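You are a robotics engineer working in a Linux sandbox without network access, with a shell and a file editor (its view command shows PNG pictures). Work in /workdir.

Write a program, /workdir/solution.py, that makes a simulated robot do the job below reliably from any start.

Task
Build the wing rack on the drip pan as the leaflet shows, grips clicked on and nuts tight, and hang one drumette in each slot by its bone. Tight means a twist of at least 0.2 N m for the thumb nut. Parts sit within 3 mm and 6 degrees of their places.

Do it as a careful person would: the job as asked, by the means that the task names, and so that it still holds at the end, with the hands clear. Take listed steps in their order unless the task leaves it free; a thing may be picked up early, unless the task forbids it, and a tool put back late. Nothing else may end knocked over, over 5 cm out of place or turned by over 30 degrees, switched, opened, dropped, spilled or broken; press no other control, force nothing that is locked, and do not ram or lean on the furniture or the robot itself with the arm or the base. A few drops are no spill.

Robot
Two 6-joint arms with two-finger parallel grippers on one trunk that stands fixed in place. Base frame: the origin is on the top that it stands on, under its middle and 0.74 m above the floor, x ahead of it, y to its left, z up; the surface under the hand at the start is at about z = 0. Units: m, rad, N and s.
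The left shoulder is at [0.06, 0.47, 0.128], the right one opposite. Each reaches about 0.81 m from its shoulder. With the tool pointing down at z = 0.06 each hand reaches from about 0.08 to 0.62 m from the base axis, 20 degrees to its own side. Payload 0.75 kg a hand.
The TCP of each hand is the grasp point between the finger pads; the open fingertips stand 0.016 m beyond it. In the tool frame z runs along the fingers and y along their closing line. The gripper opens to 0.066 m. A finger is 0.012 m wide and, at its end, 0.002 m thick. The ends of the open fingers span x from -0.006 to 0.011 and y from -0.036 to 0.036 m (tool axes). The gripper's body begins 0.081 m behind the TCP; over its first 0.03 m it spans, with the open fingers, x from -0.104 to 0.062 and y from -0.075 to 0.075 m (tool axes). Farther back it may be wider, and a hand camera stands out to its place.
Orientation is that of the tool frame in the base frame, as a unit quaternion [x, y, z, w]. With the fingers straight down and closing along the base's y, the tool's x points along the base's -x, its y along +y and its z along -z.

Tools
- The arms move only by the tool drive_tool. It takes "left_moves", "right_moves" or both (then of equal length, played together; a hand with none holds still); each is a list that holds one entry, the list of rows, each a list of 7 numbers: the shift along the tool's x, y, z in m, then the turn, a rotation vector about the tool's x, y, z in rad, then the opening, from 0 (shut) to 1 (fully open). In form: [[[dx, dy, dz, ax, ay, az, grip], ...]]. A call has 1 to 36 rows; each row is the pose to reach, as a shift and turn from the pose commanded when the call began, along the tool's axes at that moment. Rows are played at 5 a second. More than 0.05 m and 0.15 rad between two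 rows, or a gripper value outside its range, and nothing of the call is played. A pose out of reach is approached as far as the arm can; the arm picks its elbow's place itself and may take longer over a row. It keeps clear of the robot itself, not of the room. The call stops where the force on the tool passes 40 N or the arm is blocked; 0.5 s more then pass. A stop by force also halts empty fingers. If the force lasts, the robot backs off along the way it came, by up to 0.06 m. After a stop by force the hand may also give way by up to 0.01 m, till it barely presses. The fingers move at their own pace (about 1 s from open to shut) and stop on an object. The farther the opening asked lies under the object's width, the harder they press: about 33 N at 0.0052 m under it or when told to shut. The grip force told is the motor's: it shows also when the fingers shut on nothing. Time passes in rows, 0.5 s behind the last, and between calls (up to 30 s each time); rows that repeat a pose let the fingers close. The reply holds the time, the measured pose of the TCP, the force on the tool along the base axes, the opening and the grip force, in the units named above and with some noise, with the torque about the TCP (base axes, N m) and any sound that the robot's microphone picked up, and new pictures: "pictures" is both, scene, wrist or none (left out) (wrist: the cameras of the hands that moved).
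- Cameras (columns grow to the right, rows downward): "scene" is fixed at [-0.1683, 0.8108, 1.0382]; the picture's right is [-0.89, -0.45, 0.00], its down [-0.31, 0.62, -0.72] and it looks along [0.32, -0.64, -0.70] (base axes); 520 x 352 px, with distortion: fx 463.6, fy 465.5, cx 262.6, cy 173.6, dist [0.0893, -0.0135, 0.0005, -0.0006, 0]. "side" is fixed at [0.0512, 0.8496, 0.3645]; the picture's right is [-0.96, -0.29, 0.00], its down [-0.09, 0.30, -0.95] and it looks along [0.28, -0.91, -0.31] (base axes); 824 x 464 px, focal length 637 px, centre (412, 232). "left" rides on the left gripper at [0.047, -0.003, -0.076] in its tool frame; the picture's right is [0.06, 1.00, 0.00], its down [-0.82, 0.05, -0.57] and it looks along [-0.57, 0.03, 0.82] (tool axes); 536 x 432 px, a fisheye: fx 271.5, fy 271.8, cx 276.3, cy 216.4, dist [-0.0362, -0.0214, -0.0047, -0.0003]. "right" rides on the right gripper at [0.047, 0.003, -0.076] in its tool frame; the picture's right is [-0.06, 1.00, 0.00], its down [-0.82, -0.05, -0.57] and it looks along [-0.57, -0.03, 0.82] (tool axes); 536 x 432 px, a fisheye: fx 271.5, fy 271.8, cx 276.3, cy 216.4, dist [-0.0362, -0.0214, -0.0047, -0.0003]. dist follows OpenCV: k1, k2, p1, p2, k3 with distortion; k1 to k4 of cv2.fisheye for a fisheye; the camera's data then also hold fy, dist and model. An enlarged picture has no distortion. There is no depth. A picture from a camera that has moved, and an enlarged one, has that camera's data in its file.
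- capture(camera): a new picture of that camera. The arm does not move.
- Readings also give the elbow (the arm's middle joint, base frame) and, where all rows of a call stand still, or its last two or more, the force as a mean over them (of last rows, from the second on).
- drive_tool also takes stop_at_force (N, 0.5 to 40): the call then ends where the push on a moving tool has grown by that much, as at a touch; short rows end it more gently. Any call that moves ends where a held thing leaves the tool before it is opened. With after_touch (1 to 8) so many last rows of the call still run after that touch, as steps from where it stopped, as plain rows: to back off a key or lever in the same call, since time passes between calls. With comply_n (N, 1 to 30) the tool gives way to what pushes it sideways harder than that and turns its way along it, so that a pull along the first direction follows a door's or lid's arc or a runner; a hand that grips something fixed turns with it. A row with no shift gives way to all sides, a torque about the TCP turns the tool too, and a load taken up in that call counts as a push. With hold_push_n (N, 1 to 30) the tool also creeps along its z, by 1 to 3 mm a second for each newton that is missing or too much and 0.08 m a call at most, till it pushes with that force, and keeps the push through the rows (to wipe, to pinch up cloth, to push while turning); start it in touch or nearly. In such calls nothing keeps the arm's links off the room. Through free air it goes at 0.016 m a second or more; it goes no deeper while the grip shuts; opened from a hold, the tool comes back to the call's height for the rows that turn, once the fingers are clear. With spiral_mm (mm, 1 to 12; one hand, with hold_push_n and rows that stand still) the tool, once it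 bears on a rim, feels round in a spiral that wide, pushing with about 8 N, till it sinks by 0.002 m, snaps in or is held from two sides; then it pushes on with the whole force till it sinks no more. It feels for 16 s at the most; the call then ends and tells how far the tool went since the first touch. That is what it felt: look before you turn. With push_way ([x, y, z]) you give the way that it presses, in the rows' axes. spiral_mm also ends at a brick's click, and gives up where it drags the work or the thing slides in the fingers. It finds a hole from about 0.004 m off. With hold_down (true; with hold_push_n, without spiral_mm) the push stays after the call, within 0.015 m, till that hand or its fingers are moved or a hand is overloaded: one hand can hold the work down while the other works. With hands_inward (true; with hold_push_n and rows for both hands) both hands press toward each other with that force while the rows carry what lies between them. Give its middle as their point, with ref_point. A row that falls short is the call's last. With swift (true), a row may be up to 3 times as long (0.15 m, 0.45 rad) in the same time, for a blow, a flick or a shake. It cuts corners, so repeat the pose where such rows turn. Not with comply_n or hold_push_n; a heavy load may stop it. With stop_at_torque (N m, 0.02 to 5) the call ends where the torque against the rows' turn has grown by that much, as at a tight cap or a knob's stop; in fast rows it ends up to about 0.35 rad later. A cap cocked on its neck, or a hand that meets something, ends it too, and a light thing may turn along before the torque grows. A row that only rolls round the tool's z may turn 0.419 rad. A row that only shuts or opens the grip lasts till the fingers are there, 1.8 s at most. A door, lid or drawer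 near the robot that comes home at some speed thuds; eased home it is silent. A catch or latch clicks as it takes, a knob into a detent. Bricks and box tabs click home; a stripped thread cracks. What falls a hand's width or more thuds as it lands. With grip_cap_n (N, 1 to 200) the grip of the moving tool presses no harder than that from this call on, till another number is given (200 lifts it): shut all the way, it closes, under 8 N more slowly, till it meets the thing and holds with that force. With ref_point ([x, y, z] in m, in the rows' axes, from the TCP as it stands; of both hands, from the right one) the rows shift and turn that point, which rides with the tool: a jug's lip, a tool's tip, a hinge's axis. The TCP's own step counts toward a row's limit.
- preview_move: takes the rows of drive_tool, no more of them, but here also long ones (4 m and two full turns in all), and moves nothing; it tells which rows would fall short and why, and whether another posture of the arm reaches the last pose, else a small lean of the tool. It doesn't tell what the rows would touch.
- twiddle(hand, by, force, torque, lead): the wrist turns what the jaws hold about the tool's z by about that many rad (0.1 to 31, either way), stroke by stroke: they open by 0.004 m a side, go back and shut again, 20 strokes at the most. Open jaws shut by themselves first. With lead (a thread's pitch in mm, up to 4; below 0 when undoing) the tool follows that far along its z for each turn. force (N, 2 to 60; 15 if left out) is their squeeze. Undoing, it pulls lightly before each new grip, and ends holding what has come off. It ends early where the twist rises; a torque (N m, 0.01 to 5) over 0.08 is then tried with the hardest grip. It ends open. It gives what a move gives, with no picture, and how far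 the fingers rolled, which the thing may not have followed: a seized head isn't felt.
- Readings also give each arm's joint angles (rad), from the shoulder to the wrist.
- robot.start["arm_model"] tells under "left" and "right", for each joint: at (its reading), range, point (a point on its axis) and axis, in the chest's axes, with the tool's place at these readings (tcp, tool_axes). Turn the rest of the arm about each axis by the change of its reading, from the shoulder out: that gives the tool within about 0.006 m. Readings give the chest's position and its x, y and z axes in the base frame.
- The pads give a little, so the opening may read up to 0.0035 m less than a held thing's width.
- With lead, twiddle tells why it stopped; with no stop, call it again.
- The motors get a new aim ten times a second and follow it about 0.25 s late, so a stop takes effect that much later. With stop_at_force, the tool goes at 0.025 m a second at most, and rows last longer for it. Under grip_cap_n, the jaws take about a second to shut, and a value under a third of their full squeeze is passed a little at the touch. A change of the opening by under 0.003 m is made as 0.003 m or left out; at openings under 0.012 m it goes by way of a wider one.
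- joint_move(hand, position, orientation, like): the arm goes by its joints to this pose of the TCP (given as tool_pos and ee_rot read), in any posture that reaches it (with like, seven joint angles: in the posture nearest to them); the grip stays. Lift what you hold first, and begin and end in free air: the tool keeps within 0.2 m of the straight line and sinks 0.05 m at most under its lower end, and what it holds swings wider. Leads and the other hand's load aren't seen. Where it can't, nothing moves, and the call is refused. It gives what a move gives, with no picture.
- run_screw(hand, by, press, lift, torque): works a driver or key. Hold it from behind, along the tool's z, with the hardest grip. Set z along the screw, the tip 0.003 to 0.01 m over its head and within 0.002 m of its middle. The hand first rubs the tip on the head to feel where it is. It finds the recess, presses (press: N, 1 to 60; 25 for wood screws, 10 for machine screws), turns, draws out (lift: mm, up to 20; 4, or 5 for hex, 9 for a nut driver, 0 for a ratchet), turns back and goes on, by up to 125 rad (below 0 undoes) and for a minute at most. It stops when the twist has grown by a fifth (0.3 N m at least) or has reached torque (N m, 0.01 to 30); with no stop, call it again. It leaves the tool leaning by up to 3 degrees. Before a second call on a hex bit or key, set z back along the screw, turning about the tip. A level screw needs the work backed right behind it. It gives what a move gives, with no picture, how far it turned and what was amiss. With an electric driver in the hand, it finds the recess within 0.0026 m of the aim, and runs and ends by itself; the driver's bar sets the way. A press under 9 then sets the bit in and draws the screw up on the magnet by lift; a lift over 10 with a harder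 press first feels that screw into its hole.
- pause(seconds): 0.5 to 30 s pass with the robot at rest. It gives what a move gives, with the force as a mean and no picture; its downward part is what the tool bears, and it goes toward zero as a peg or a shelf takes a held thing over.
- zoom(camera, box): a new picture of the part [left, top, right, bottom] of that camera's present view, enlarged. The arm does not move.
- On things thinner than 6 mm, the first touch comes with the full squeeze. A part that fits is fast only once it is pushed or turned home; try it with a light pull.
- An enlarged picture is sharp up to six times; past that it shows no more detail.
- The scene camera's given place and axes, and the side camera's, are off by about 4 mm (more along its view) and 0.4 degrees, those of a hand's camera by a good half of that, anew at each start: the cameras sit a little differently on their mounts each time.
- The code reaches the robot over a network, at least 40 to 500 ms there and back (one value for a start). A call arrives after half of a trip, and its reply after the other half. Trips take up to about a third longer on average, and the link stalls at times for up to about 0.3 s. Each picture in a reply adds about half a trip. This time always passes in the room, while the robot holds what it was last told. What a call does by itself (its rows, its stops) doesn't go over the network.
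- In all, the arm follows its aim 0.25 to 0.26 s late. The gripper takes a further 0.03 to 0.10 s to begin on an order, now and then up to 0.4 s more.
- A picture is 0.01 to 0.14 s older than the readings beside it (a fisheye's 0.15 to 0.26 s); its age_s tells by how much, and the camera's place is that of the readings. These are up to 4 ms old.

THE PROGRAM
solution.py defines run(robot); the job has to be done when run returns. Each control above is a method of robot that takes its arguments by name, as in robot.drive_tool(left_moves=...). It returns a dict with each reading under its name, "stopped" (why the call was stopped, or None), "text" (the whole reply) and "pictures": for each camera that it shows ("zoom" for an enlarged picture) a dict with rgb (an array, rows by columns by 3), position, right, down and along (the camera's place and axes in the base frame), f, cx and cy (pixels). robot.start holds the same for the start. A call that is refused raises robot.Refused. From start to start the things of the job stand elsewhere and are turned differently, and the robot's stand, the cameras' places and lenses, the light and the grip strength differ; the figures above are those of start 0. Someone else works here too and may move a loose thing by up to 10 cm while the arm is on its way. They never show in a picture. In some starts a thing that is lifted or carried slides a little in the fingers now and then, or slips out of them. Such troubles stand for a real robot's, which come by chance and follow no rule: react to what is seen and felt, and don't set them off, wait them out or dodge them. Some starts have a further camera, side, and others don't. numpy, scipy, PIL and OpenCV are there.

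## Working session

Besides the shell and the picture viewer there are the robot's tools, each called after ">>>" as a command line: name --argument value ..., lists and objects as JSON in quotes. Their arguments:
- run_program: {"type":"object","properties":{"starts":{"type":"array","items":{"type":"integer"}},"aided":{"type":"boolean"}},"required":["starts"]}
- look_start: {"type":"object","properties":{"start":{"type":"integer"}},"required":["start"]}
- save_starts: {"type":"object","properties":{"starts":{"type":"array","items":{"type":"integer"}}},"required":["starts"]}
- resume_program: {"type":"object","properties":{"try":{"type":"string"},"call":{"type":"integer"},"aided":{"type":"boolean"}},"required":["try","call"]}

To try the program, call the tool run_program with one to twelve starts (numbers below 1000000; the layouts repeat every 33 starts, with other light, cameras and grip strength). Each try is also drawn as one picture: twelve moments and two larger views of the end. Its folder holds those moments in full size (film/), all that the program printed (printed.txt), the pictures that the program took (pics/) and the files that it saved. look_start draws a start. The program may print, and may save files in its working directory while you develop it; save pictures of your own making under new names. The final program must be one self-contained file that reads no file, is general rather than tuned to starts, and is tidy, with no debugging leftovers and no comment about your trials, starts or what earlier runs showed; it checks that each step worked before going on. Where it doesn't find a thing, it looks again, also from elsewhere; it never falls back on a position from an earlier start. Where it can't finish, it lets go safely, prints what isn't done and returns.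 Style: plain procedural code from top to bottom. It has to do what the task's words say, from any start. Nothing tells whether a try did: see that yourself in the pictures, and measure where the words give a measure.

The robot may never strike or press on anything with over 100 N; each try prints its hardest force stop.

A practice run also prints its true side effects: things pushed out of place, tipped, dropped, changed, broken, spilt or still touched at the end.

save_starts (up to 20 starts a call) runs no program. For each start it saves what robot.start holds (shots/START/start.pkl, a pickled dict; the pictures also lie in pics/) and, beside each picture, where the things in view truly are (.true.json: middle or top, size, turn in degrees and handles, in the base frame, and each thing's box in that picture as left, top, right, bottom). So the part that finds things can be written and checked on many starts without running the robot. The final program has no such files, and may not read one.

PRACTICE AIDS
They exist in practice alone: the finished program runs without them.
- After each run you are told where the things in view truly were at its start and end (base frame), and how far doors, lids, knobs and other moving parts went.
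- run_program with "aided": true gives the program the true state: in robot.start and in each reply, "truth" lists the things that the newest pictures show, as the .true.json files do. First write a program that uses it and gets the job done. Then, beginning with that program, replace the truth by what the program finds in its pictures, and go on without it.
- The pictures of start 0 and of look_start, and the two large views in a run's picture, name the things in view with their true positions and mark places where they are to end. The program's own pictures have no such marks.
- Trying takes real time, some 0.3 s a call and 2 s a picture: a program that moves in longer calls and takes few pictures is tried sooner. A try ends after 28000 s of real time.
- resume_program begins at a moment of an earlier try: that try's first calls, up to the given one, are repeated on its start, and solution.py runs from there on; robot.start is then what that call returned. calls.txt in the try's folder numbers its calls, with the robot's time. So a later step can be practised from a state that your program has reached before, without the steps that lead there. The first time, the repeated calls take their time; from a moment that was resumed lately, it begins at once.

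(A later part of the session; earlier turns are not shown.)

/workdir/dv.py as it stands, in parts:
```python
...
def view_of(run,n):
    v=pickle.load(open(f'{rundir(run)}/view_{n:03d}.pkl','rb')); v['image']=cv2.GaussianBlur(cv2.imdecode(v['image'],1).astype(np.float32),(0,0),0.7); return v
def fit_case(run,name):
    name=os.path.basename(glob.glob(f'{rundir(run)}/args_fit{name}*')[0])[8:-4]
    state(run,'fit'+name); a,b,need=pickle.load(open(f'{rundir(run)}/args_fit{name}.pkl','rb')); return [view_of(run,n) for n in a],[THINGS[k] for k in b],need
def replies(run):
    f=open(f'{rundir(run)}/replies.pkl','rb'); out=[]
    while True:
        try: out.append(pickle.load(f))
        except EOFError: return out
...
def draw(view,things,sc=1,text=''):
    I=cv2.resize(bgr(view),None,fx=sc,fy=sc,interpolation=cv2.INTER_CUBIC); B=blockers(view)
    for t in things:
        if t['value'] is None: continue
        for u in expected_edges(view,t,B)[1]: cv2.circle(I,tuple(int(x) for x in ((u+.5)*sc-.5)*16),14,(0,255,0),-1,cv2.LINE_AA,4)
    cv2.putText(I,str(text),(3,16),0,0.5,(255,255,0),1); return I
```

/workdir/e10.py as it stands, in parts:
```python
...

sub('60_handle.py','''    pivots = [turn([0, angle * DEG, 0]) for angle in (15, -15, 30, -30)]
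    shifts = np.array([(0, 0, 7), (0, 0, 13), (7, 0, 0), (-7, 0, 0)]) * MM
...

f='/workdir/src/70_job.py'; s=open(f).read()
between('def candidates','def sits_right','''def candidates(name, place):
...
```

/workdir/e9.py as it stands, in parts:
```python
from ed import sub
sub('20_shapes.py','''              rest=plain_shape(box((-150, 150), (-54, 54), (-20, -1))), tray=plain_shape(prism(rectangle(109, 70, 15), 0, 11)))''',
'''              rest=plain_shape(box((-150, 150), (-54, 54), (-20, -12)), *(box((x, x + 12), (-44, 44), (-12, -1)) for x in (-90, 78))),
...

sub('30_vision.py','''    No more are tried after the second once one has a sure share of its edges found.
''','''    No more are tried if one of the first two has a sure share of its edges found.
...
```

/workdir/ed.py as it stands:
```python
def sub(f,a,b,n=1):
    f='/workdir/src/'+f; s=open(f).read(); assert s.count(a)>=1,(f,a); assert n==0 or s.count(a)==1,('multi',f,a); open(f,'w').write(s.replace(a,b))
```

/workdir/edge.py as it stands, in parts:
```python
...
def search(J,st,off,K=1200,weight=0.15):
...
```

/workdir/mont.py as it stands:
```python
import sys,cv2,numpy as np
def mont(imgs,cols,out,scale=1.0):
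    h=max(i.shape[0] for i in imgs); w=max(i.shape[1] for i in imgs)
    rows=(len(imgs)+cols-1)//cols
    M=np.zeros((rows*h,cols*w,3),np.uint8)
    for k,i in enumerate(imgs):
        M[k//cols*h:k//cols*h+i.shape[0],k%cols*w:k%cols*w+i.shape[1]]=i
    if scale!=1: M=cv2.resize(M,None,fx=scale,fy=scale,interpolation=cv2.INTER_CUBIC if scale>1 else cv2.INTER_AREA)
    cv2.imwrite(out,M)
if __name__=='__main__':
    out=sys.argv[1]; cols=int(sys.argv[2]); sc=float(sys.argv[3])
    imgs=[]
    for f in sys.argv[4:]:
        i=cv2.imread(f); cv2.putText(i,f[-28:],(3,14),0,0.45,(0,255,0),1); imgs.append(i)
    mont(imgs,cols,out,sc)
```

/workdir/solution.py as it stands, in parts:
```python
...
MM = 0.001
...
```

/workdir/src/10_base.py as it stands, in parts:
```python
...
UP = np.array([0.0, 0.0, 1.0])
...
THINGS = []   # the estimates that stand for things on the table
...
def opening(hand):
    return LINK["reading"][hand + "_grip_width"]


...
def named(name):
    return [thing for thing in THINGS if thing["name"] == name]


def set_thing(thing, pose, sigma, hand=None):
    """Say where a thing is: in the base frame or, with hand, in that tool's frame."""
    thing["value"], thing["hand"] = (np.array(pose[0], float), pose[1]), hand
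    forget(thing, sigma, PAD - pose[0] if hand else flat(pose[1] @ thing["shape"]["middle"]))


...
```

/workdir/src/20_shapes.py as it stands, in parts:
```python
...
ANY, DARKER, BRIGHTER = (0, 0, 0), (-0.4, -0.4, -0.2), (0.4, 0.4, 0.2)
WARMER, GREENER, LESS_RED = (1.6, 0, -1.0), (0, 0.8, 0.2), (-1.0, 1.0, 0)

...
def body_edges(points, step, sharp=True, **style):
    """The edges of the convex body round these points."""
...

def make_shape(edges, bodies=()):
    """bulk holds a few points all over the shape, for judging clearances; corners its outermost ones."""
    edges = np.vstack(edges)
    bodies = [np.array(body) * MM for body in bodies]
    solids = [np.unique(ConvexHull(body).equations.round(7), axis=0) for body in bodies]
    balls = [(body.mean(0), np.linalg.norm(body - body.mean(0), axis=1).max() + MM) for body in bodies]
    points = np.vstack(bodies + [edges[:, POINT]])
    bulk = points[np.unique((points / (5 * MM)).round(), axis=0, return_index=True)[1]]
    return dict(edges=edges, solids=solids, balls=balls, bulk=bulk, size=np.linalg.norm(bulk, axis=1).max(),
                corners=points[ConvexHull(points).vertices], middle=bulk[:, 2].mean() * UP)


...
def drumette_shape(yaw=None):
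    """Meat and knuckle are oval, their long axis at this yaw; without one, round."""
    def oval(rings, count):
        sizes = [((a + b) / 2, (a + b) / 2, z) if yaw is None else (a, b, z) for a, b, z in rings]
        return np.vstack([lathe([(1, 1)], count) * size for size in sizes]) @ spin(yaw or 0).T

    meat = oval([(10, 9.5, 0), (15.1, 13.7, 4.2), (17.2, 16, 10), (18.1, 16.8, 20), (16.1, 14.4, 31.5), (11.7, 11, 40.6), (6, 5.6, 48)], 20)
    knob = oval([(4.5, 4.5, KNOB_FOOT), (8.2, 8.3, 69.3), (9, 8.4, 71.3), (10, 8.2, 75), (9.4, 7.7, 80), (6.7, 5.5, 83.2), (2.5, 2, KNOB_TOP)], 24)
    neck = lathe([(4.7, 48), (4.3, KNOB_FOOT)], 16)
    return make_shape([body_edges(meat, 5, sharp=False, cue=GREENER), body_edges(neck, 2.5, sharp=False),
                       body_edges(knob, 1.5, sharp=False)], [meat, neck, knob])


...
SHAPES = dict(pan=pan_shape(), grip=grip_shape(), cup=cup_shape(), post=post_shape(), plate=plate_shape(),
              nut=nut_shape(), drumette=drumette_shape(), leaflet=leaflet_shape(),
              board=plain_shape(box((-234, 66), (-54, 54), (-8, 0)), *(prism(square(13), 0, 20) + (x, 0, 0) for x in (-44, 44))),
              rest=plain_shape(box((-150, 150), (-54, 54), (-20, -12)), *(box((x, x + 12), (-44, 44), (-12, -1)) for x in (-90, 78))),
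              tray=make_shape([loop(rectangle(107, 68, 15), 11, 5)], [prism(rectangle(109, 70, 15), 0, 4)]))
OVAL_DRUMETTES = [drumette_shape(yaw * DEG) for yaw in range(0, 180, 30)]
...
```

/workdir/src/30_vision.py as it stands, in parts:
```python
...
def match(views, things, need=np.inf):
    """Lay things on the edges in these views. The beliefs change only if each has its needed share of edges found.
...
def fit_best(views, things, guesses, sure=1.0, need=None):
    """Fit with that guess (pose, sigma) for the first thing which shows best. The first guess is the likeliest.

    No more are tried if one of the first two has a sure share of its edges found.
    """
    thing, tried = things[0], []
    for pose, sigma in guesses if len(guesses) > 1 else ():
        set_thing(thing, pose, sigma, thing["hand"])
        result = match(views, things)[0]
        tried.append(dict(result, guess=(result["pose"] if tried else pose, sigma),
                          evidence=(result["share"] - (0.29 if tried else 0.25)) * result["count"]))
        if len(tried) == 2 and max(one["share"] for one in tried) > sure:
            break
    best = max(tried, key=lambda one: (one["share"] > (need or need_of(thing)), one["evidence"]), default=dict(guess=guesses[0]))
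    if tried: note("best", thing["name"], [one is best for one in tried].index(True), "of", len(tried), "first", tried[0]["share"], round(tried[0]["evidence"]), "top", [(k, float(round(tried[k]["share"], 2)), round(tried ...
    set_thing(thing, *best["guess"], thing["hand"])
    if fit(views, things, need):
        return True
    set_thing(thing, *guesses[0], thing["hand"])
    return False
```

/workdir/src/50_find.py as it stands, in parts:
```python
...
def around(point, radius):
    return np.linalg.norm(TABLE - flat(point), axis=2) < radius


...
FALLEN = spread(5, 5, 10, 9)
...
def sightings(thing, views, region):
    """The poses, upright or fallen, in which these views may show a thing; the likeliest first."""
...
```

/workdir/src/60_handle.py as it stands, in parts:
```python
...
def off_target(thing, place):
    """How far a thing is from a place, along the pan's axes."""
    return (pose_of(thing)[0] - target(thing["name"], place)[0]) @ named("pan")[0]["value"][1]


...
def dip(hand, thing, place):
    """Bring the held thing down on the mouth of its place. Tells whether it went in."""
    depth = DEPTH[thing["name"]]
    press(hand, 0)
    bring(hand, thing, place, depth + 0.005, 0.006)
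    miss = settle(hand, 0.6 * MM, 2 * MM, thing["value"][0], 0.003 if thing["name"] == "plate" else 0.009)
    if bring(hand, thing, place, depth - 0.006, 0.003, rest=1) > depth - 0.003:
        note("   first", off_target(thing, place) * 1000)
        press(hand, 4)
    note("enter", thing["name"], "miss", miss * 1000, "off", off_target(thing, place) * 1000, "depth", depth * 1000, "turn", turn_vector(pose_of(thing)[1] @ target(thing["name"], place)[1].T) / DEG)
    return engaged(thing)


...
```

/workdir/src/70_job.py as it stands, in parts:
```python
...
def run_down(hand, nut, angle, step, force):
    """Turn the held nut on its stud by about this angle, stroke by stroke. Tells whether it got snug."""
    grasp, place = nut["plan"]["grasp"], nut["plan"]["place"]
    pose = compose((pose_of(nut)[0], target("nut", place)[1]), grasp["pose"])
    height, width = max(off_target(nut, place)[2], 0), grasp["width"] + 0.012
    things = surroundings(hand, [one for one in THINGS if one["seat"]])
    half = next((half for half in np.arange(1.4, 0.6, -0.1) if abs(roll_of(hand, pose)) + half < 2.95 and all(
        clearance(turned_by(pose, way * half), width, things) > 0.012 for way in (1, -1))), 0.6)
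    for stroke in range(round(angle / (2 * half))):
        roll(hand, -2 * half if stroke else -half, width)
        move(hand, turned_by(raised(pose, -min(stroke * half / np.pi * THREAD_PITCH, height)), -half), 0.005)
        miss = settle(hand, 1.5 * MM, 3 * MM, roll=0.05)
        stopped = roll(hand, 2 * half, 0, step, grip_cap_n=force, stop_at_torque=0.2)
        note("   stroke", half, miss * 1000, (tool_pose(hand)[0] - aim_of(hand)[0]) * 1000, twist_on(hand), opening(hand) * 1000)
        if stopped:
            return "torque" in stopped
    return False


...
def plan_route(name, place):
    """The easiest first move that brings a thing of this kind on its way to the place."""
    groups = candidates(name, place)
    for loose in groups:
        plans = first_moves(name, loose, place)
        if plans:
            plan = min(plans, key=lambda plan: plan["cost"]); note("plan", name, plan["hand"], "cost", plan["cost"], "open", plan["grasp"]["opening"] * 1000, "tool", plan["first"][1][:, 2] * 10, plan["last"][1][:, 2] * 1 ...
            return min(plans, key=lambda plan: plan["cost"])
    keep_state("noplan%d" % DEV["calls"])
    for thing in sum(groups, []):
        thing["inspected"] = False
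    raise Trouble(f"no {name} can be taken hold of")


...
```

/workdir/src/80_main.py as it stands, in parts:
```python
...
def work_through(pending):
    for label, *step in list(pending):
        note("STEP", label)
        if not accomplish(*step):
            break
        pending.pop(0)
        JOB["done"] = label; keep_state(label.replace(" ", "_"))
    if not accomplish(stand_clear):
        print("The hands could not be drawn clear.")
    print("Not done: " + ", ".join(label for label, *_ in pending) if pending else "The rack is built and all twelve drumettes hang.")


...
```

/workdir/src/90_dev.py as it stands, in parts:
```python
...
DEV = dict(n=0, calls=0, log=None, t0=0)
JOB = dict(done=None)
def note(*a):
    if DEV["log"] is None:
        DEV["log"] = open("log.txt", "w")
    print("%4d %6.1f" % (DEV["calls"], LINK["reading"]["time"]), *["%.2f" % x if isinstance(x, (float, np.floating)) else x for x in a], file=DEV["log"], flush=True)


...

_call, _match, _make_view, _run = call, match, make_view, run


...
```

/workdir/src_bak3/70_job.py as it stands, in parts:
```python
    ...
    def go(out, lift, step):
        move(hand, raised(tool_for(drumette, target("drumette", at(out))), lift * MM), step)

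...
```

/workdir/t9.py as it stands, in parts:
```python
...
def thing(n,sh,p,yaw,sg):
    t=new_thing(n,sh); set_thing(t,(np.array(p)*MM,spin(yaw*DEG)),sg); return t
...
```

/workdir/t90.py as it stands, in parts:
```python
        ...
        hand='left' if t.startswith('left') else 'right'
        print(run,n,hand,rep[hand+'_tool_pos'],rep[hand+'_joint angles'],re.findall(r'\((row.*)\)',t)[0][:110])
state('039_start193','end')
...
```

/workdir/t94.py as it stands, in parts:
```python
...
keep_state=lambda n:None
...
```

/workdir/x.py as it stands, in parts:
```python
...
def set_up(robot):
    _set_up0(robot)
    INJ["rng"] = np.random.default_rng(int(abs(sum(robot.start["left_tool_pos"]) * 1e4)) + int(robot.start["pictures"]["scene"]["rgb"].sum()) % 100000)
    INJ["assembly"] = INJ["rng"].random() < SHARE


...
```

```bash
cd /workdir; cp -r src src_bak7; cat ed.py; cat > /tmp/p.py <<'EOF'
from ed import sub
sub('30_vision.py', '    if tried: note("best"', '    tried and note("best"')
sub('60_handle.py', '    miss = settle(hand, 0.6 * MM, 2 * MM, thing["value"][0], 0.003', '    settle(hand, 0.6 * MM, 2 * MM, thing["value"][0], 0.003')
sub('60_handle.py', '"miss", miss * 1000, "off", off_target(thing, place)', '"miss", DEV["miss"] * 1000, "off", off_target(thing, place)')
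sub('70_job.py', '        miss = settle(hand, 1.5 * MM, 3 * MM, roll=0.05)', '        settle(hand, 1.5 * MM, 3 * MM, roll=0.05)')
sub('70_job.py', 'half, miss * 1000,', 'half, DEV["miss"] * 1000,')
sub('70_job.py', '''            plan = min(plans, key=lambda plan: plan["cost"]); note("plan", name, plan["hand"], "cost", plan["cost"], "open", plan["grasp"]["opening"] * 1000, "tool", plan["first"][1][:, 2] * 10, plan["last"][1][:, 2] * 10, "from", plan["thing"]["value"][0] * 1000, "to", plan["place"][0] * 1000 if plan["place"] else ("spot", plan["goal"][0] * 1000))
''', '''            note_plan(name, min(plans, key=lambda plan: plan["cost"]))
''')
sub('80_main.py', '''        JOB["done"] = label; keep_state(label.replace(" ", "_"))''', '''        keep_state(JOB.update(done=label) or label.replace(" ", "_"))''')
sub('90_dev.py', '''_call, _match, _make_view, _run = call, match, make_view, run
''', '''_call, _match, _make_view, _run, _settle = call, match, make_view, run, settle


def note_plan(name, plan):
    note("plan", name, plan["hand"], "cost", plan["cost"], "open", plan["grasp"]["opening"] * 1000, "width", plan["grasp"]["width"] * 1000, "tool", plan["first"][1][:, 2] * 10, plan["last"][1][:, 2] * 10, "from", plan["thing"]["value"][0] * 1000, "to", plan["place"][0] * 1000 if plan["place"] else ("spot", plan["goal"][0] * 1000))


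def settle(*a, **k):
    DEV["miss"] = _settle(*a, **k)
    return DEV["miss"]
''')
EOF
PYTHONPATH=. python /tmp/p.py
cat > src/00_head.py <<'EOF'
"""Builds the wing rack on the drip pan as the leaflet shows, and hangs a drumette in each slot.

Both arms are calibrated on the pan with their hand cameras. Every part is found by laying a model of its edges on
the pictures, is looked at again in the fingers over its place, and is checked after it has been let go.
"""
EOF
cat > build.sh <<'EOF'
#!/bin/bash
# build.sh [dev] [extra.py]: joins src into solution.py
cd /workdir
python - "$@" <<'PY'
import sys, glob, re
parts = [open(f).read().strip("\n") for f in sorted(glob.glob("src/[1-8]*.py"))]
text = open("src/00_head.py").read() + "\n\n\n".join(parts) + "\n"
if sys.argv[1:2] == ["dev"]:
    text += "".join("\n\n" + open(f).read() for f in ["src/90_dev.py"] + sys.argv[2:])
else:
    text = "".join(l for l in text.splitlines(True) if not re.match(r"\s*(\w+ and )?(note|note_plan|keep_state)\(", l))
    assert not re.search(r"\b(note|note_plan|keep_state|DEV|JOB)\b", text)
open("solution.py", "w").write(text)
PY
python -m py_compile solution.py && wc -l solution.py
EOF
./build.sh; awk '{ if (length($0) > 130) n++ } END { print n " long lines" }' solution.py; python -m pyflakes solution.py 2>&1 | head; cat dv.py; cat t96.py; cat t94.py
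```

```text
def sub(f,a,b,n=1):
    f='/workdir/src/'+f; s=open(f).read(); assert s.count(a)>=1,(f,a); assert n==0 or s.count(a)==1,('multi',f,a); open(f,'w').write(s.replace(a,b))
2371 solution.py
15 long lines
python3.13: No module named pyflakes
import pickle,glob,copy,time,sys,os,json
for f in sorted(glob.glob('/workdir/src/*.py')): exec(compile(open(f).read(),f,'exec'))
np.set_printoptions(precision=2,suppress=True,linewidth=200)
from mont import mont
DEV['offline']=True; DEV['log']=sys.stdout; make_view=_make_view
class Fake: pass
def rundir(run): return glob.glob(f'/workdir/runs/{run}*')[0] if not os.path.isdir(f'/workdir/runs/{run}') else f'/workdir/runs/{run}'
def state(run,name): take_state(pickle.load(open(f'{rundir(run)}/state_{name}.pkl','rb')))
def view_of(run,n):
    v=pickle.load(open(f'{rundir(run)}/view_{n:03d}.pkl','rb')); v['image']=cv2.GaussianBlur(cv2.imdecode(v['image'],1).astype(np.float32),(0,0),0.7); return v
def fit_case(run,name):
    name=os.path.basename(glob.glob(f'{rundir(run)}/args_fit{name}*')[0])[8:-4]
    state(run,'fit'+name); a,b,need=pickle.load(open(f'{rundir(run)}/args_fit{name}.pkl','rb')); return [view_of(run,n) for n in a],[THINGS[k] for k in b],need
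def replies(run):
    f=open(f'{rundir(run)}/replies.pkl','rb'); out=[]
    while True:
        try: out.append(pickle.load(f))
        except EOFError: return out
def bgr(view): return np.ascontiguousarray(view['image'][...,::-1]).clip(0,255).astype(np.uint8)
def draw(view,things,sc=1,text=''):
    I=cv2.resize(bgr(view),None,fx=sc,fy=sc,interpolation=cv2.INTER_CUBIC); B=blockers(view)
    for t in things:
        if t['value'] is None: continue
        for u in expected_edges(view,t,B)[1]: cv2.circle(I,tuple(int(x) for x in ((u+.5)*sc-.5)*16),14,(0,255,0),-1,cv2.LINE_AA,4)
    cv2.putText(I,str(text),(3,16),0,0.5,(255,255,0),1); return I
exec(open("dv.py").read())
from multiprocessing import Pool
DEV['log']=open(os.devnull,'w')
CUES=[(0,0.8,0.2),(-0.8,0.8,0.4),(-0.6,0.7,0.4),(-1,1,0.3),(-0.9,0.5,0.6)]
def cases(run):
    out=[]
    for l in open(f'runs/{run}/log.txt'):
        w=l.split()
        if len(w)>5 and w[2]=='fit' and w[4]=='drumette' and 'REJ' not in l: out.append(w[3])
    return out
def one(arg):
    run,name=arg; res=[]; poses=[]
    for cue in CUES:
        views,things,need=fit_case(run,name); t=things[0]
        sh=dict(t['shape']); e=sh['edges'].copy(); m=e[:,CUE].any(1); e[m,CUE]=cue; sh['edges']=e; t['shape']=sh
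        r=match(views,things)[0]; res.append(r['share']); poses.append(r['pose'][0]+r['pose'][1][:,2]*0.07)
    return ('hand' if t['hand'] else 'seat' if t['seat'] else 'loose'),res,[norm(p-poses[0])*1000 for p in poses]
if __name__=='__main__':
    jobs=[(r,n) for r in sorted(os.listdir('runs')) if r[:3] in ('041','038') for n in cases(r)[::7]]
    R=Pool(2).map(one,jobs)
    for kind in ('loose','hand','seat'):
        A=np.array([r[1] for r in R if r[0]==kind]); D=np.array([r[2] for r in R if r[0]==kind])
        print(kind,len(A),'mean',A.mean(0),'min',A.min(0),'p10',np.percentile(A,10,axis=0),'shift p90',np.percentile(D,90,axis=0))
exec(open("dv.py").read())
S={l:d for l,s,*d in steps()}
def newfix():
    base = plain_shape(lathe([(128, 0), (128, 25), (87, 90), (87, 172)], 16))
    for k in (1,2): FIXTURES[k]=(FIXTURES[k][0],base)
keep_state=lambda n:None
if __name__=='__main__':
  for run,st,p in (('039_start188','grip_2',(179,-567)),('039_start187','grip_2',(209,-450)),('039_start187','grip_2',(146,-338)),('039_start187','grip_2',(-18,-248)),('039_start187','grip_2',(65,-158)),('039_start187','grip_2',(470,-518))):
    state(run,st); newfix(); c=named('cup')[0]; c.update(value=(np.array([*p,0])*MM,np.eye(3)),inspected=True); t=time.time()
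    try: plan_route('cup',S['steam cup'][1])
    except Trouble as e: print(e)
    print(time.time()-t)
  state('039_start193','plate'); newfix()
  n=named('nut'); n[0].update(name='other'); n[1].update(value=(np.array([.622,-.184,0]),np.eye(3)),inspected=True,lost=False); t=time.time()
  try: plan_route('nut',S['nut 2'][0])
  except Trouble as e: print(e)
  print(time.time()-t)
  for k in ('park','travel'): globals()[k]=lambda *a:print('go',a[0],*(a[1][0]*1000,a[1][1][:,2]) if len(a)>1 else ())
  print(face_anew(n[1],[]))
```

```bash
cd /workdir; python dr.py 039 | cut -c1-220
```

```text
039_start174
    430 drum  [104 79 57] x5 !dintb x6 !dintb x6 !dintb FAIL
039_start185
    480 drum  [65 338 27] I[276 371 5]U T ok
    578 drum  [-165 139 89] I[79 138 1]U T ok
    691 drum  [63 -84 117] x9 !dintb x6 !dintb x7 !dintb FAIL
039_start186
    127 grip  [-73 -42 22] !rhwss I[79 -115 -1]U T ok
    186 cup   [-30 -330 169] x4 !rhdng x8 I[372 175 20]L !cinwi x6 !cintb FAIL
039_start187
    629 drum  [104 28 50] ok
    675 drum  [28 128 113] I[270 157 26]L T
    698 drum  [77 348 102] I[325 398 7]U T ok
    777 drum  [213 400 95] I[462 446 7]U T ok
    874 drum  [39 -288 99] x4 !dintb x3 !dintb x2 !dintb FAIL
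    1266 drum  [20 -46 58] !dinwi I[294 135 10]L T
    1301 drum  [23 -179 108] I[254 -144 30]L T !rhdng P T !dinwi FAIL
    1404 drum  [-19 -51 43] !dinwi x6 I[226 5 5]U T ok
039_start188
    103 grip  [-12 50 111] I[338 -8 14]L T !gsoot I[338 -36 14]L T P I[286 -31 5]U T ok
    222 cup   [-174 -490 101] I[198 -554 1]U T !cinwi !rhdng I[198 -554 1]U T !cinwi !rhdng FAIL
039_start190
    273 plat  [0 -0 142] !pintb !pintb I[212 -50 111]U T !pinwi FAIL
039_start191
    104 grip  [-33 -277 106] I[319 -204 1]U T P T ok
    208 post  [155 -164 109] x2 I[374 -105 7]U T
    246 post  [-134 4 46] I[82 -34 40]L T !pinwi I[94 -34 41]L T !pinwi !lhdng I[90 68 13]L T P T !pinwi FAIL
039_start192
    452 drum  [105 29 56] ok
    519 drum  [-21 77 91] x2 !dintb x5 !dintb x6 !dintb FAIL
    747 drum  [-40 93 108] x2 I[154 164 19]L T
    780 drum  [53 202 112] x2 I[301 225 28]L T P T ok
    954 drum  [102 -95 117] x2 I[191 55 23]L !rhdng !rhdng !rhdng !rhdng !rhdng FAIL
    1088 drum  [-21 -72 53] I[236 -45 5]U !rhwss !rhwss T P T ok
    1200 drum  [42 -382 19] I[341 -361 5]U T
039_start193
    102 grip  [-6 -249 162] I[366 -189 8]U T P T ok
    169 cup   [-3 -10 111] I[371 61 4]U T ok
    263 post  [265 -187 42] P T ok
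```

```bash
cd /workdir; ls runs | tail -60 | tr '\n' ' '; echo; grep -h -i -E "leaves|left the|slipped|thud" runs/03[0-8]*/log.txt runs/041*/log.txt | cut -c1-200 | head -30; grep -l -i -E "left the|slipped" runs/*/log.txt
```

```text
032_start70 032_start71 032_start72 032_start73 032_start74 032_start75 032_start76 032_start77 033_start101 033_start79 033_start82 033_start83 033_start84 033_start90 033_start92 034_start132 034_start138 035_start132 036_start132 037_start133 037_start134 037_start135 037_start136 037_start137 037_start139 037_start148 037_start149 037_start150 037_start156 038_start171 038_start173 038_start174 038_start175 038_start176 038_start177 038_start178 038_start179 038_start180 038_start184 039_start174 039_start185 039_start186 039_start187 039_start188 039_start190 039_start191 039_start192 039_start193 040_start0 041_start194 041_start195 041_start196 041_start197 041_start219 041_start220 041_start221 041_start223 041_start224 041_start226 off0 
 354  618.9   * drive_tool stopped in row 8 (right hand): the held thing left the tool; the commanded pose is now the measured one stopped in row 8 (right hand): the held thing left the tool; the comm
 312  547.7   * drive_tool stopped in row 5 (right hand): the held thing left the tool; the commanded pose is now the measured one stopped in row 5 (right hand): the held thing left the tool; the comm
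 407  738.5   * drive_tool stopped in row 4 (right hand): the held thing left the tool; the commanded pose is now the measured one stopped in row 4 (right hand): the held thing left the tool; the comm
 474  808.3   * drive_tool stopped in row 5 (left hand): the held thing left the tool; the commanded pose is now the measured one stopped in row 5 (left hand): the held thing left the tool; the comman
 474  808.3 TROUBLE the left hand was stopped: stopped in row 5 (left hand): the held thing left the tool; the commanded pose is now the measured one
 626 1265.0   * drive_tool stopped in row 17 (left hand): the held thing left the tool; the commanded pose is now the measured one heard: thud | stopped in row 17 (left hand): the held thing left the 
 626 1265.0 TROUBLE the left hand was stopped: stopped in row 17 (left hand): the held thing left the tool; the commanded pose is now the measured one
 251  514.2   * drive_tool stopped in row 5 (left hand): the held thing left the tool; the commanded pose is now the measured one stopped in row 5 (left hand): the held thing left the tool; the comman
 251  514.2 TROUBLE the left hand was stopped: stopped in row 5 (left hand): the held thing left the tool; the commanded pose is now the measured one
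runs/031_start38/log.txt
runs/031_start39/log.txt
runs/038_start171/log.txt
runs/038_start176/log.txt
runs/038_start177/log.txt
runs/038_start180/log.txt
runs/039_start186/log.txt
runs/039_start188/log.txt
```

```bash
cd /workdir; cat t81.py; cat fv.py; cat lg.sh; cat dr.py
```

```text
from dv import *
def ortho(v,pose,z,hx,hy,sc=3):
    g=np.stack(np.meshgrid(np.arange(-hx,hx,1/sc),np.arange(hy,-hy,-1/sc)),-1)*MM
    P=np.concatenate([g,np.zeros(g.shape[:2]+(1,))],-1)@pose[1].T+flat(pose[0])+z*MM*UP
    I=np.ascontiguousarray(sample(v['image'],project(v,P))[...,::-1]).clip(0,255).astype(np.uint8)
    for x in range(-hx//20*20,hx,20):
        for y in range(-hy//20*20,hy,20): cv2.circle(I,(int((x+hx)*sc),int((hy-y)*sc)),3 if x==0 or y==0 else 1,(0,255,0),-1)
    return I
if __name__=='__main__':
    run='038_start177'
    fit_case(run,'135_151')
    rest=FIXTURES[4][0]; print(len(FIXTURES),rest[0])
    rest=(rest[0],spin(bearing(rest[1][:,0])))
    mont([ortho(view_of(run,n),rest,z,180,80,2) for n in (132,134,135) for z in (8,20)],2,'v/a.png')
import sys,glob,cv2
from mont import mont
# fv.py run cols scale name...   (montage of the fit overlays)
run=glob.glob(f'/workdir/runs/{sys.argv[1]}*')[0]
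fs=[f for n in sys.argv[4:] for f in sorted(glob.glob(f'{run}/fit_{n}*.jpg'))]
def sq(I):
    s=536/max(I.shape[:2]); return cv2.resize(I,None,fx=s,fy=s) if s!=1 else I
mont([sq(cv2.imread(f)) for f in fs],int(sys.argv[2]),'/workdir/v/a.png',float(sys.argv[3])); print([f.split('/')[-1] for f in fs])
#!/bin/bash
# lg.sh run from to [width]: compact log
awk -v a=$2 -v b=$3 '$1+0>=a && $1+0<=b && $1 ~ /^[0-9]+$/' runs/$1*/log.txt | grep -v -e " state " -e " either " -e " stroke " | sed -e 's/  */ /g' -e 's/\[ /[/g' -e 's/ \]/]/g' -e "s/'//g" | cut -c1-${4:-170}
import sys,glob,re
for f in sorted(glob.glob(f'/workdir/runs/{sys.argv[1]}*/log.txt')):
    out=[];cur=None
    for l in open(f):
        l=re.sub(r'\s+',' ',l).replace('[ ','[').replace(' ]',']').strip()
        w=l.split(' ',2)
        if len(w)<3: continue
        t=w[2]
        if t.startswith('DROP'):
            cur=[w[0],re.sub(r'\.\d*','',t[5:9]+' '+t.split('on pan')[1])]; out.append(cur)
        elif cur is not None:
            if t.startswith('inspected') and 'True' in t:
                m=re.search(r'True (\[.*?\]) lean (\[.*?\])',t); cur.append('I'+re.sub(r'\.\d*','',m.group(1))+('L' if max(abs(float(x)) for x in m.group(2)[1:-1].split())>30 else 'U'))
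            elif t.startswith('inspected'): cur.append('x')
            elif t.startswith('TROUBLE') and 'injected' not in t: cur.append('!'+''.join(x[0] for x in t.split()[2:7]))
            elif t.startswith('take'): cur.append('T')
            elif t.startswith('low'): cur.append('P')
            elif t.startswith('FAILED'): cur.append('FAIL'); cur=None
            elif t.startswith('STEP'): cur.append('ok'); cur=None
    print(f.split('/')[-2])
    for c in out:
        s=' '.join(c); s=re.sub(r'(x )+',lambda m:'x%d '%(len(m.group(0))//2),s); print('   ',s[:230])
```

```bash
cd /workdir; for a in "031_start38 345 362" "031_start39 303 318" "038_start171 398 412" "038_start176 244 256" "038_start177 616 632" "038_start180 464 480"; do echo "== $a"; ./lg.sh $a 150 | grep -v " fit "; done; grep -c "left the tool" runs/038_start1{71,76,77,80}/log.txt runs/031_start3[89]/log.txt; python - <<'EOF'
from dv import *
for run,n in (('038_start177',626),('038_start180',474),('038_start176',251),('038_start171',407)):
    R=replies(run)
    for k,c,a,r,_ in R:
        if n-4<=k<=n and 'left_tool_pos' in r:
            h='left' if 'left_moves' in a or a.get('hand')=='left' else 'right'
            print(run,k,c,len(a.get(h+'_moves',[[]])[0]),r['time'],np.array(r[h+'_tool_pos'])*1000,r[h+'_grip_width'],r['stopped'] and r['stopped'][:30])
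EOF
```

```text
== 031_start38 345 362
 354 618.9 * drive_tool stopped in row 8 (right hand): the held thing left the tool; the commanded pose is now the measured one stopped in row 8 (righ
 360 626.3 seated nut [0.7 -0.8 3.3] lean [0. 0. 0.]
== 031_start39 303 318
 312 547.7 * drive_tool stopped in row 5 (right hand): the held thing left the tool; the commanded pose is now the measured one stopped in row 5 (righ
 318 552.8 seated nut [-0.5 -0.6 3.2] lean [0.1 -0.4 -0.]
== 038_start171 398 412
 407 738.5 * drive_tool stopped in row 4 (right hand): the held thing left the tool; the commanded pose is now the measured one stopped in row 4 (righ
 407 738.5 twists [26. 13. 26. 16. 7. 6. 11. 9. 27. 0.] friction 0.00 0.00
== 038_start176 244 256
 244 446.0 TROUBLE the right hand did not get to where it was sent
 246 448.6 * drive_tool None right hand out of reach, approached as far as the arm can: row 1 (row 1: the arm cant take that pose from this posture; s
 247 449.4 TROUBLE the right hand did not get to where it was sent
 256 468.6 plan post right cost 0.21 open 34.00 tool [-0.1 1.8 -9.8] [-0.1 1.7 -9.9] from [113.4 -48.4 6.7] to [136. 0. 4.]
== 038_start177 616 632
 618 1245.4 best drumette 0 of 2 first 0.45 24 top [(0, 0.45, 24), (1, 0.41, 14)]
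 618 1245.4 seated drumette [1.1 0.7 -0.6] lean [0.5 -0.8 -6.9]
 618 1245.4 STEP left drumette 2
 618 1245.4 plan drumette left cost 0.23 open 38.00 tool [1.7 -0.1 -9.9] [0.9 -1.5 -9.9] from [344.5 396.5 5.4] to [63. 29.7 45.7]
 620 1250.6 best drumette 0 of 2 first 0.48 18 top [(0, 0.48, 18), (1, 0.48, 15)]
 624 1258.4 take drumette miss [-0.4 -0.8 1.] width 16.30 force 22.90 moved [0.4 0.6 -1.9]
 626 1265.0 * drive_tool stopped in row 17 (left hand): the held thing left the tool; the commanded pose is now the measured one heard: thud | stopped
 626 1265.0 TROUBLE the left hand was stopped: stopped in row 17 (left hand): the held thing left the tool; the commanded pose is now the measured one
== 038_start180 464 480
runs/038_start171/log.txt:1
runs/038_start176/log.txt:2
runs/038_start177/log.txt:2
runs/038_start180/log.txt:2
runs/031_start38/log.txt:1
runs/031_start39/log.txt:1
038_start177 622 drive_tool 5 1255.5 [347.5 399.6  84.7] 0.0377 None
038_start177 623 drive_tool 2 1256.8 [347.3 399.6  84.3] 0.0377 None
038_start177 624 drive_tool 1 1258.4 [347.3 399.4  83.4] 0.0163 None
038_start177 625 drive_tool 5 1260.3 [346.7 399.8 109.9] 0.0163 None
038_start177 626 drive_tool 21 1265.0 [301.8 160.9 193.6] 0.0 stopped in row 17 (left hand):
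038_start180 470 drive_tool 8 925.2 [371.6  57.7 145. ] 0.0255 None
038_start180 471 drive_tool 8 927.8 [370.4  56.1 145.5] 0.0385 None
038_start180 472 drive_tool 1 928.8 [370.3  56.  145.6] 0.0385 None
038_start180 473 drive_tool 8 932.0 [371.1  57.2 145.8] 0.0257 None
038_start180 474 drive_tool 8 934.5 [369.9  57.1 145.5] 0.0378 None
038_start176 247 joint_move 0 449.4 [ 11.6 -64.  176.1] 0.066 None
038_start176 248 pause 0 450.9 [ 10.9 -64.5 175.8] 0.066 None
038_start176 249 drive_tool 11 454.4 [  12.4 -118.8  361.6] 0.066 None
038_start176 251 drive_tool 8 456.7 [  18.6 -160.5  232.9] 0.066 None
038_start171 403 drive_tool 4 732.3 [105.3  56.3 135.9] 0.0237 None
038_start171 404 drive_tool 4 733.7 [104.2  55.6 136. ] 0.0229 None
038_start171 405 drive_tool 4 735.2 [103.3  55.8 136. ] 0.0224 None
038_start171 406 drive_tool 4 736.6 [102.6  56.8 136. ] 0.0221 None
038_start171 407 drive_tool 4 738.5 [ 97.4  57.  135.5] 0.0 stopped in row 4 (right hand):
```

```bash
cd /workdir; cat > /tmp/p.py <<'EOF'
from ed import sub
sub('20_shapes.py', 'WARMER, GREENER, LESS_RED = (1.6, 0, -1.0), (0, 0.8, 0.2), (-1.0, 1.0, 0)', 'WARMER, GREENER, LESS_RED = (1.6, 0, -1.0), (-0.8, 0.8, 0.4), (-1.0, 1.0, 0)')
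sub('20_shapes.py', '''def make_shape(edges, bodies=()):
    """bulk holds a few points all over the shape, for judging clearances; corners its outermost ones."""''', '''def make_shape(edges, bodies=(), middle=None):
    """bulk holds a few points all over the shape, for judging clearances; corners its outermost ones."""''')
sub('20_shapes.py', '''middle=bulk[:, 2].mean() * UP)''', '''middle=(middle * MM if middle else bulk[:, 2].mean()) * UP)''')
sub('20_shapes.py', '''body_edges(knob, 1.5, sharp=False)], [meat, neck, knob])''', '''body_edges(knob, 1.5, sharp=False)], [meat, neck, knob], middle=23)''')
EOF
PYTHONPATH=. python /tmp/p.py; grep -n 'middle_of\|"middle"' src/*.py | cut -c1-170
cat > t97.py <<'EOF'
exec(open("dv.py").read())
def case(run,fitname,vs,truth):
    views,things,need=fit_case(run,fitname); t=things[0]
    for one in THINGS:
        if one['name']=='drumette' and one['shape'] is not SHAPES['drumette']: one['shape']=OVAL_DRUMETTES[0] if False else dict(one['shape'],middle=SHAPES['drumette']['middle'])
    V=[view_of(run,n) for n in vs]; t0=time.time()
    print(run,'truth',truth)
    found=sightings(t,V,around(named('pan')[0]['value'][0],0.17))
    print([ (p[0]*1000).round() for p in found],time.time()-t0)
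    ims=[]
    if found: set_thing(t,found[0],FALLEN)
    for v in V: ims.append(draw(v,[t]))
    return ims
if __name__=='__main__':
    ims=case('039_start174','091_99',range(88,92),(342,73,18))+case('039_start174','091_99',range(96,100),(342,73,18))
    ims+=case('039_start185','156_158',range(153,157),(325,19,18))+case('039_start185','156_158',range(169,173),(325,19,18))
    mont(ims,4,'v/a.png',0.75)
EOF
python t97.py
```

```text
src/10_base.py:305:    forget(thing, sigma, PAD - pose[0] if hand else flat(pose[1] @ thing["shape"]["middle"]))
src/10_base.py:317:def middle_of(thing):
src/10_base.py:318:    return spot_on(thing, *thing["shape"]["middle"])
src/20_shapes.py:101:    return point - flat(rot @ shape["middle"]) - lowest_of((np.zeros(3), rot), shape) * UP, rot
src/50_find.py:165:                middle = spot_on(one, 0.1) if one["name"] == "leaflet" else middle_of(one)
src/50_find.py:223:    middle = pose[0] + pose[1] @ thing["shape"]["middle"]
src/50_find.py:272:    middle, points = middle_of(thing), outline_of(thing)[::3]
src/50_find.py:297:    point = flat(middle_of(thing)) + max(lowest_of(pose, shape), 0.002) * UP
src/50_find.py:426:    for views, region in searches(last and flat(middle_of(thing))):
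src/60_handle.py:76:    sizes = np.abs(thing["shape"]["bulk"] - thing["shape"]["middle"]).max(0)
src/60_handle.py:433:        middle = flat(middle_of(thing)) + top_of(thing) * UP
src/70_job.py:136:    on_pan = [bool((np.abs((middle_of(thing) - pos) @ rot)[:2] < (0.16, 0.095)).all()) for thing in loose]
039_start174 truth (342, 73, 18)
 444  811.1 sighting drumette 0.47 0.35 201 [344.12 115.41  30.52] lean [101.81   1.16  -0.  ]
[array([344., 115.,  31.])] 4.083991289138794
039_start174 truth (342, 73, 18)
 444  811.1 sighting drumette 0.64 0.31 286 [341.86 129.27  22.51] lean [92.62  9.52 -0.  ]
[array([342., 129.,  23.])] 4.75211501121521
039_start185 truth (325, 19, 18)
 705 1269.7 sighting drumette 0.69 0.32 208 [337.24 -27.45  20.84] lean [-88.19 -15.81   0.  ]
[array([337., -27.,  21.])] 3.894563913345337
039_start185 truth (325, 19, 18)
 705 1269.7 sighting drumette 0.71 0.43 145 [336.65 -25.04  23.58] lean [-94.26 -15.6    0.  ]
[array([337., -25.,  24.])] 3.4965481758117676
```

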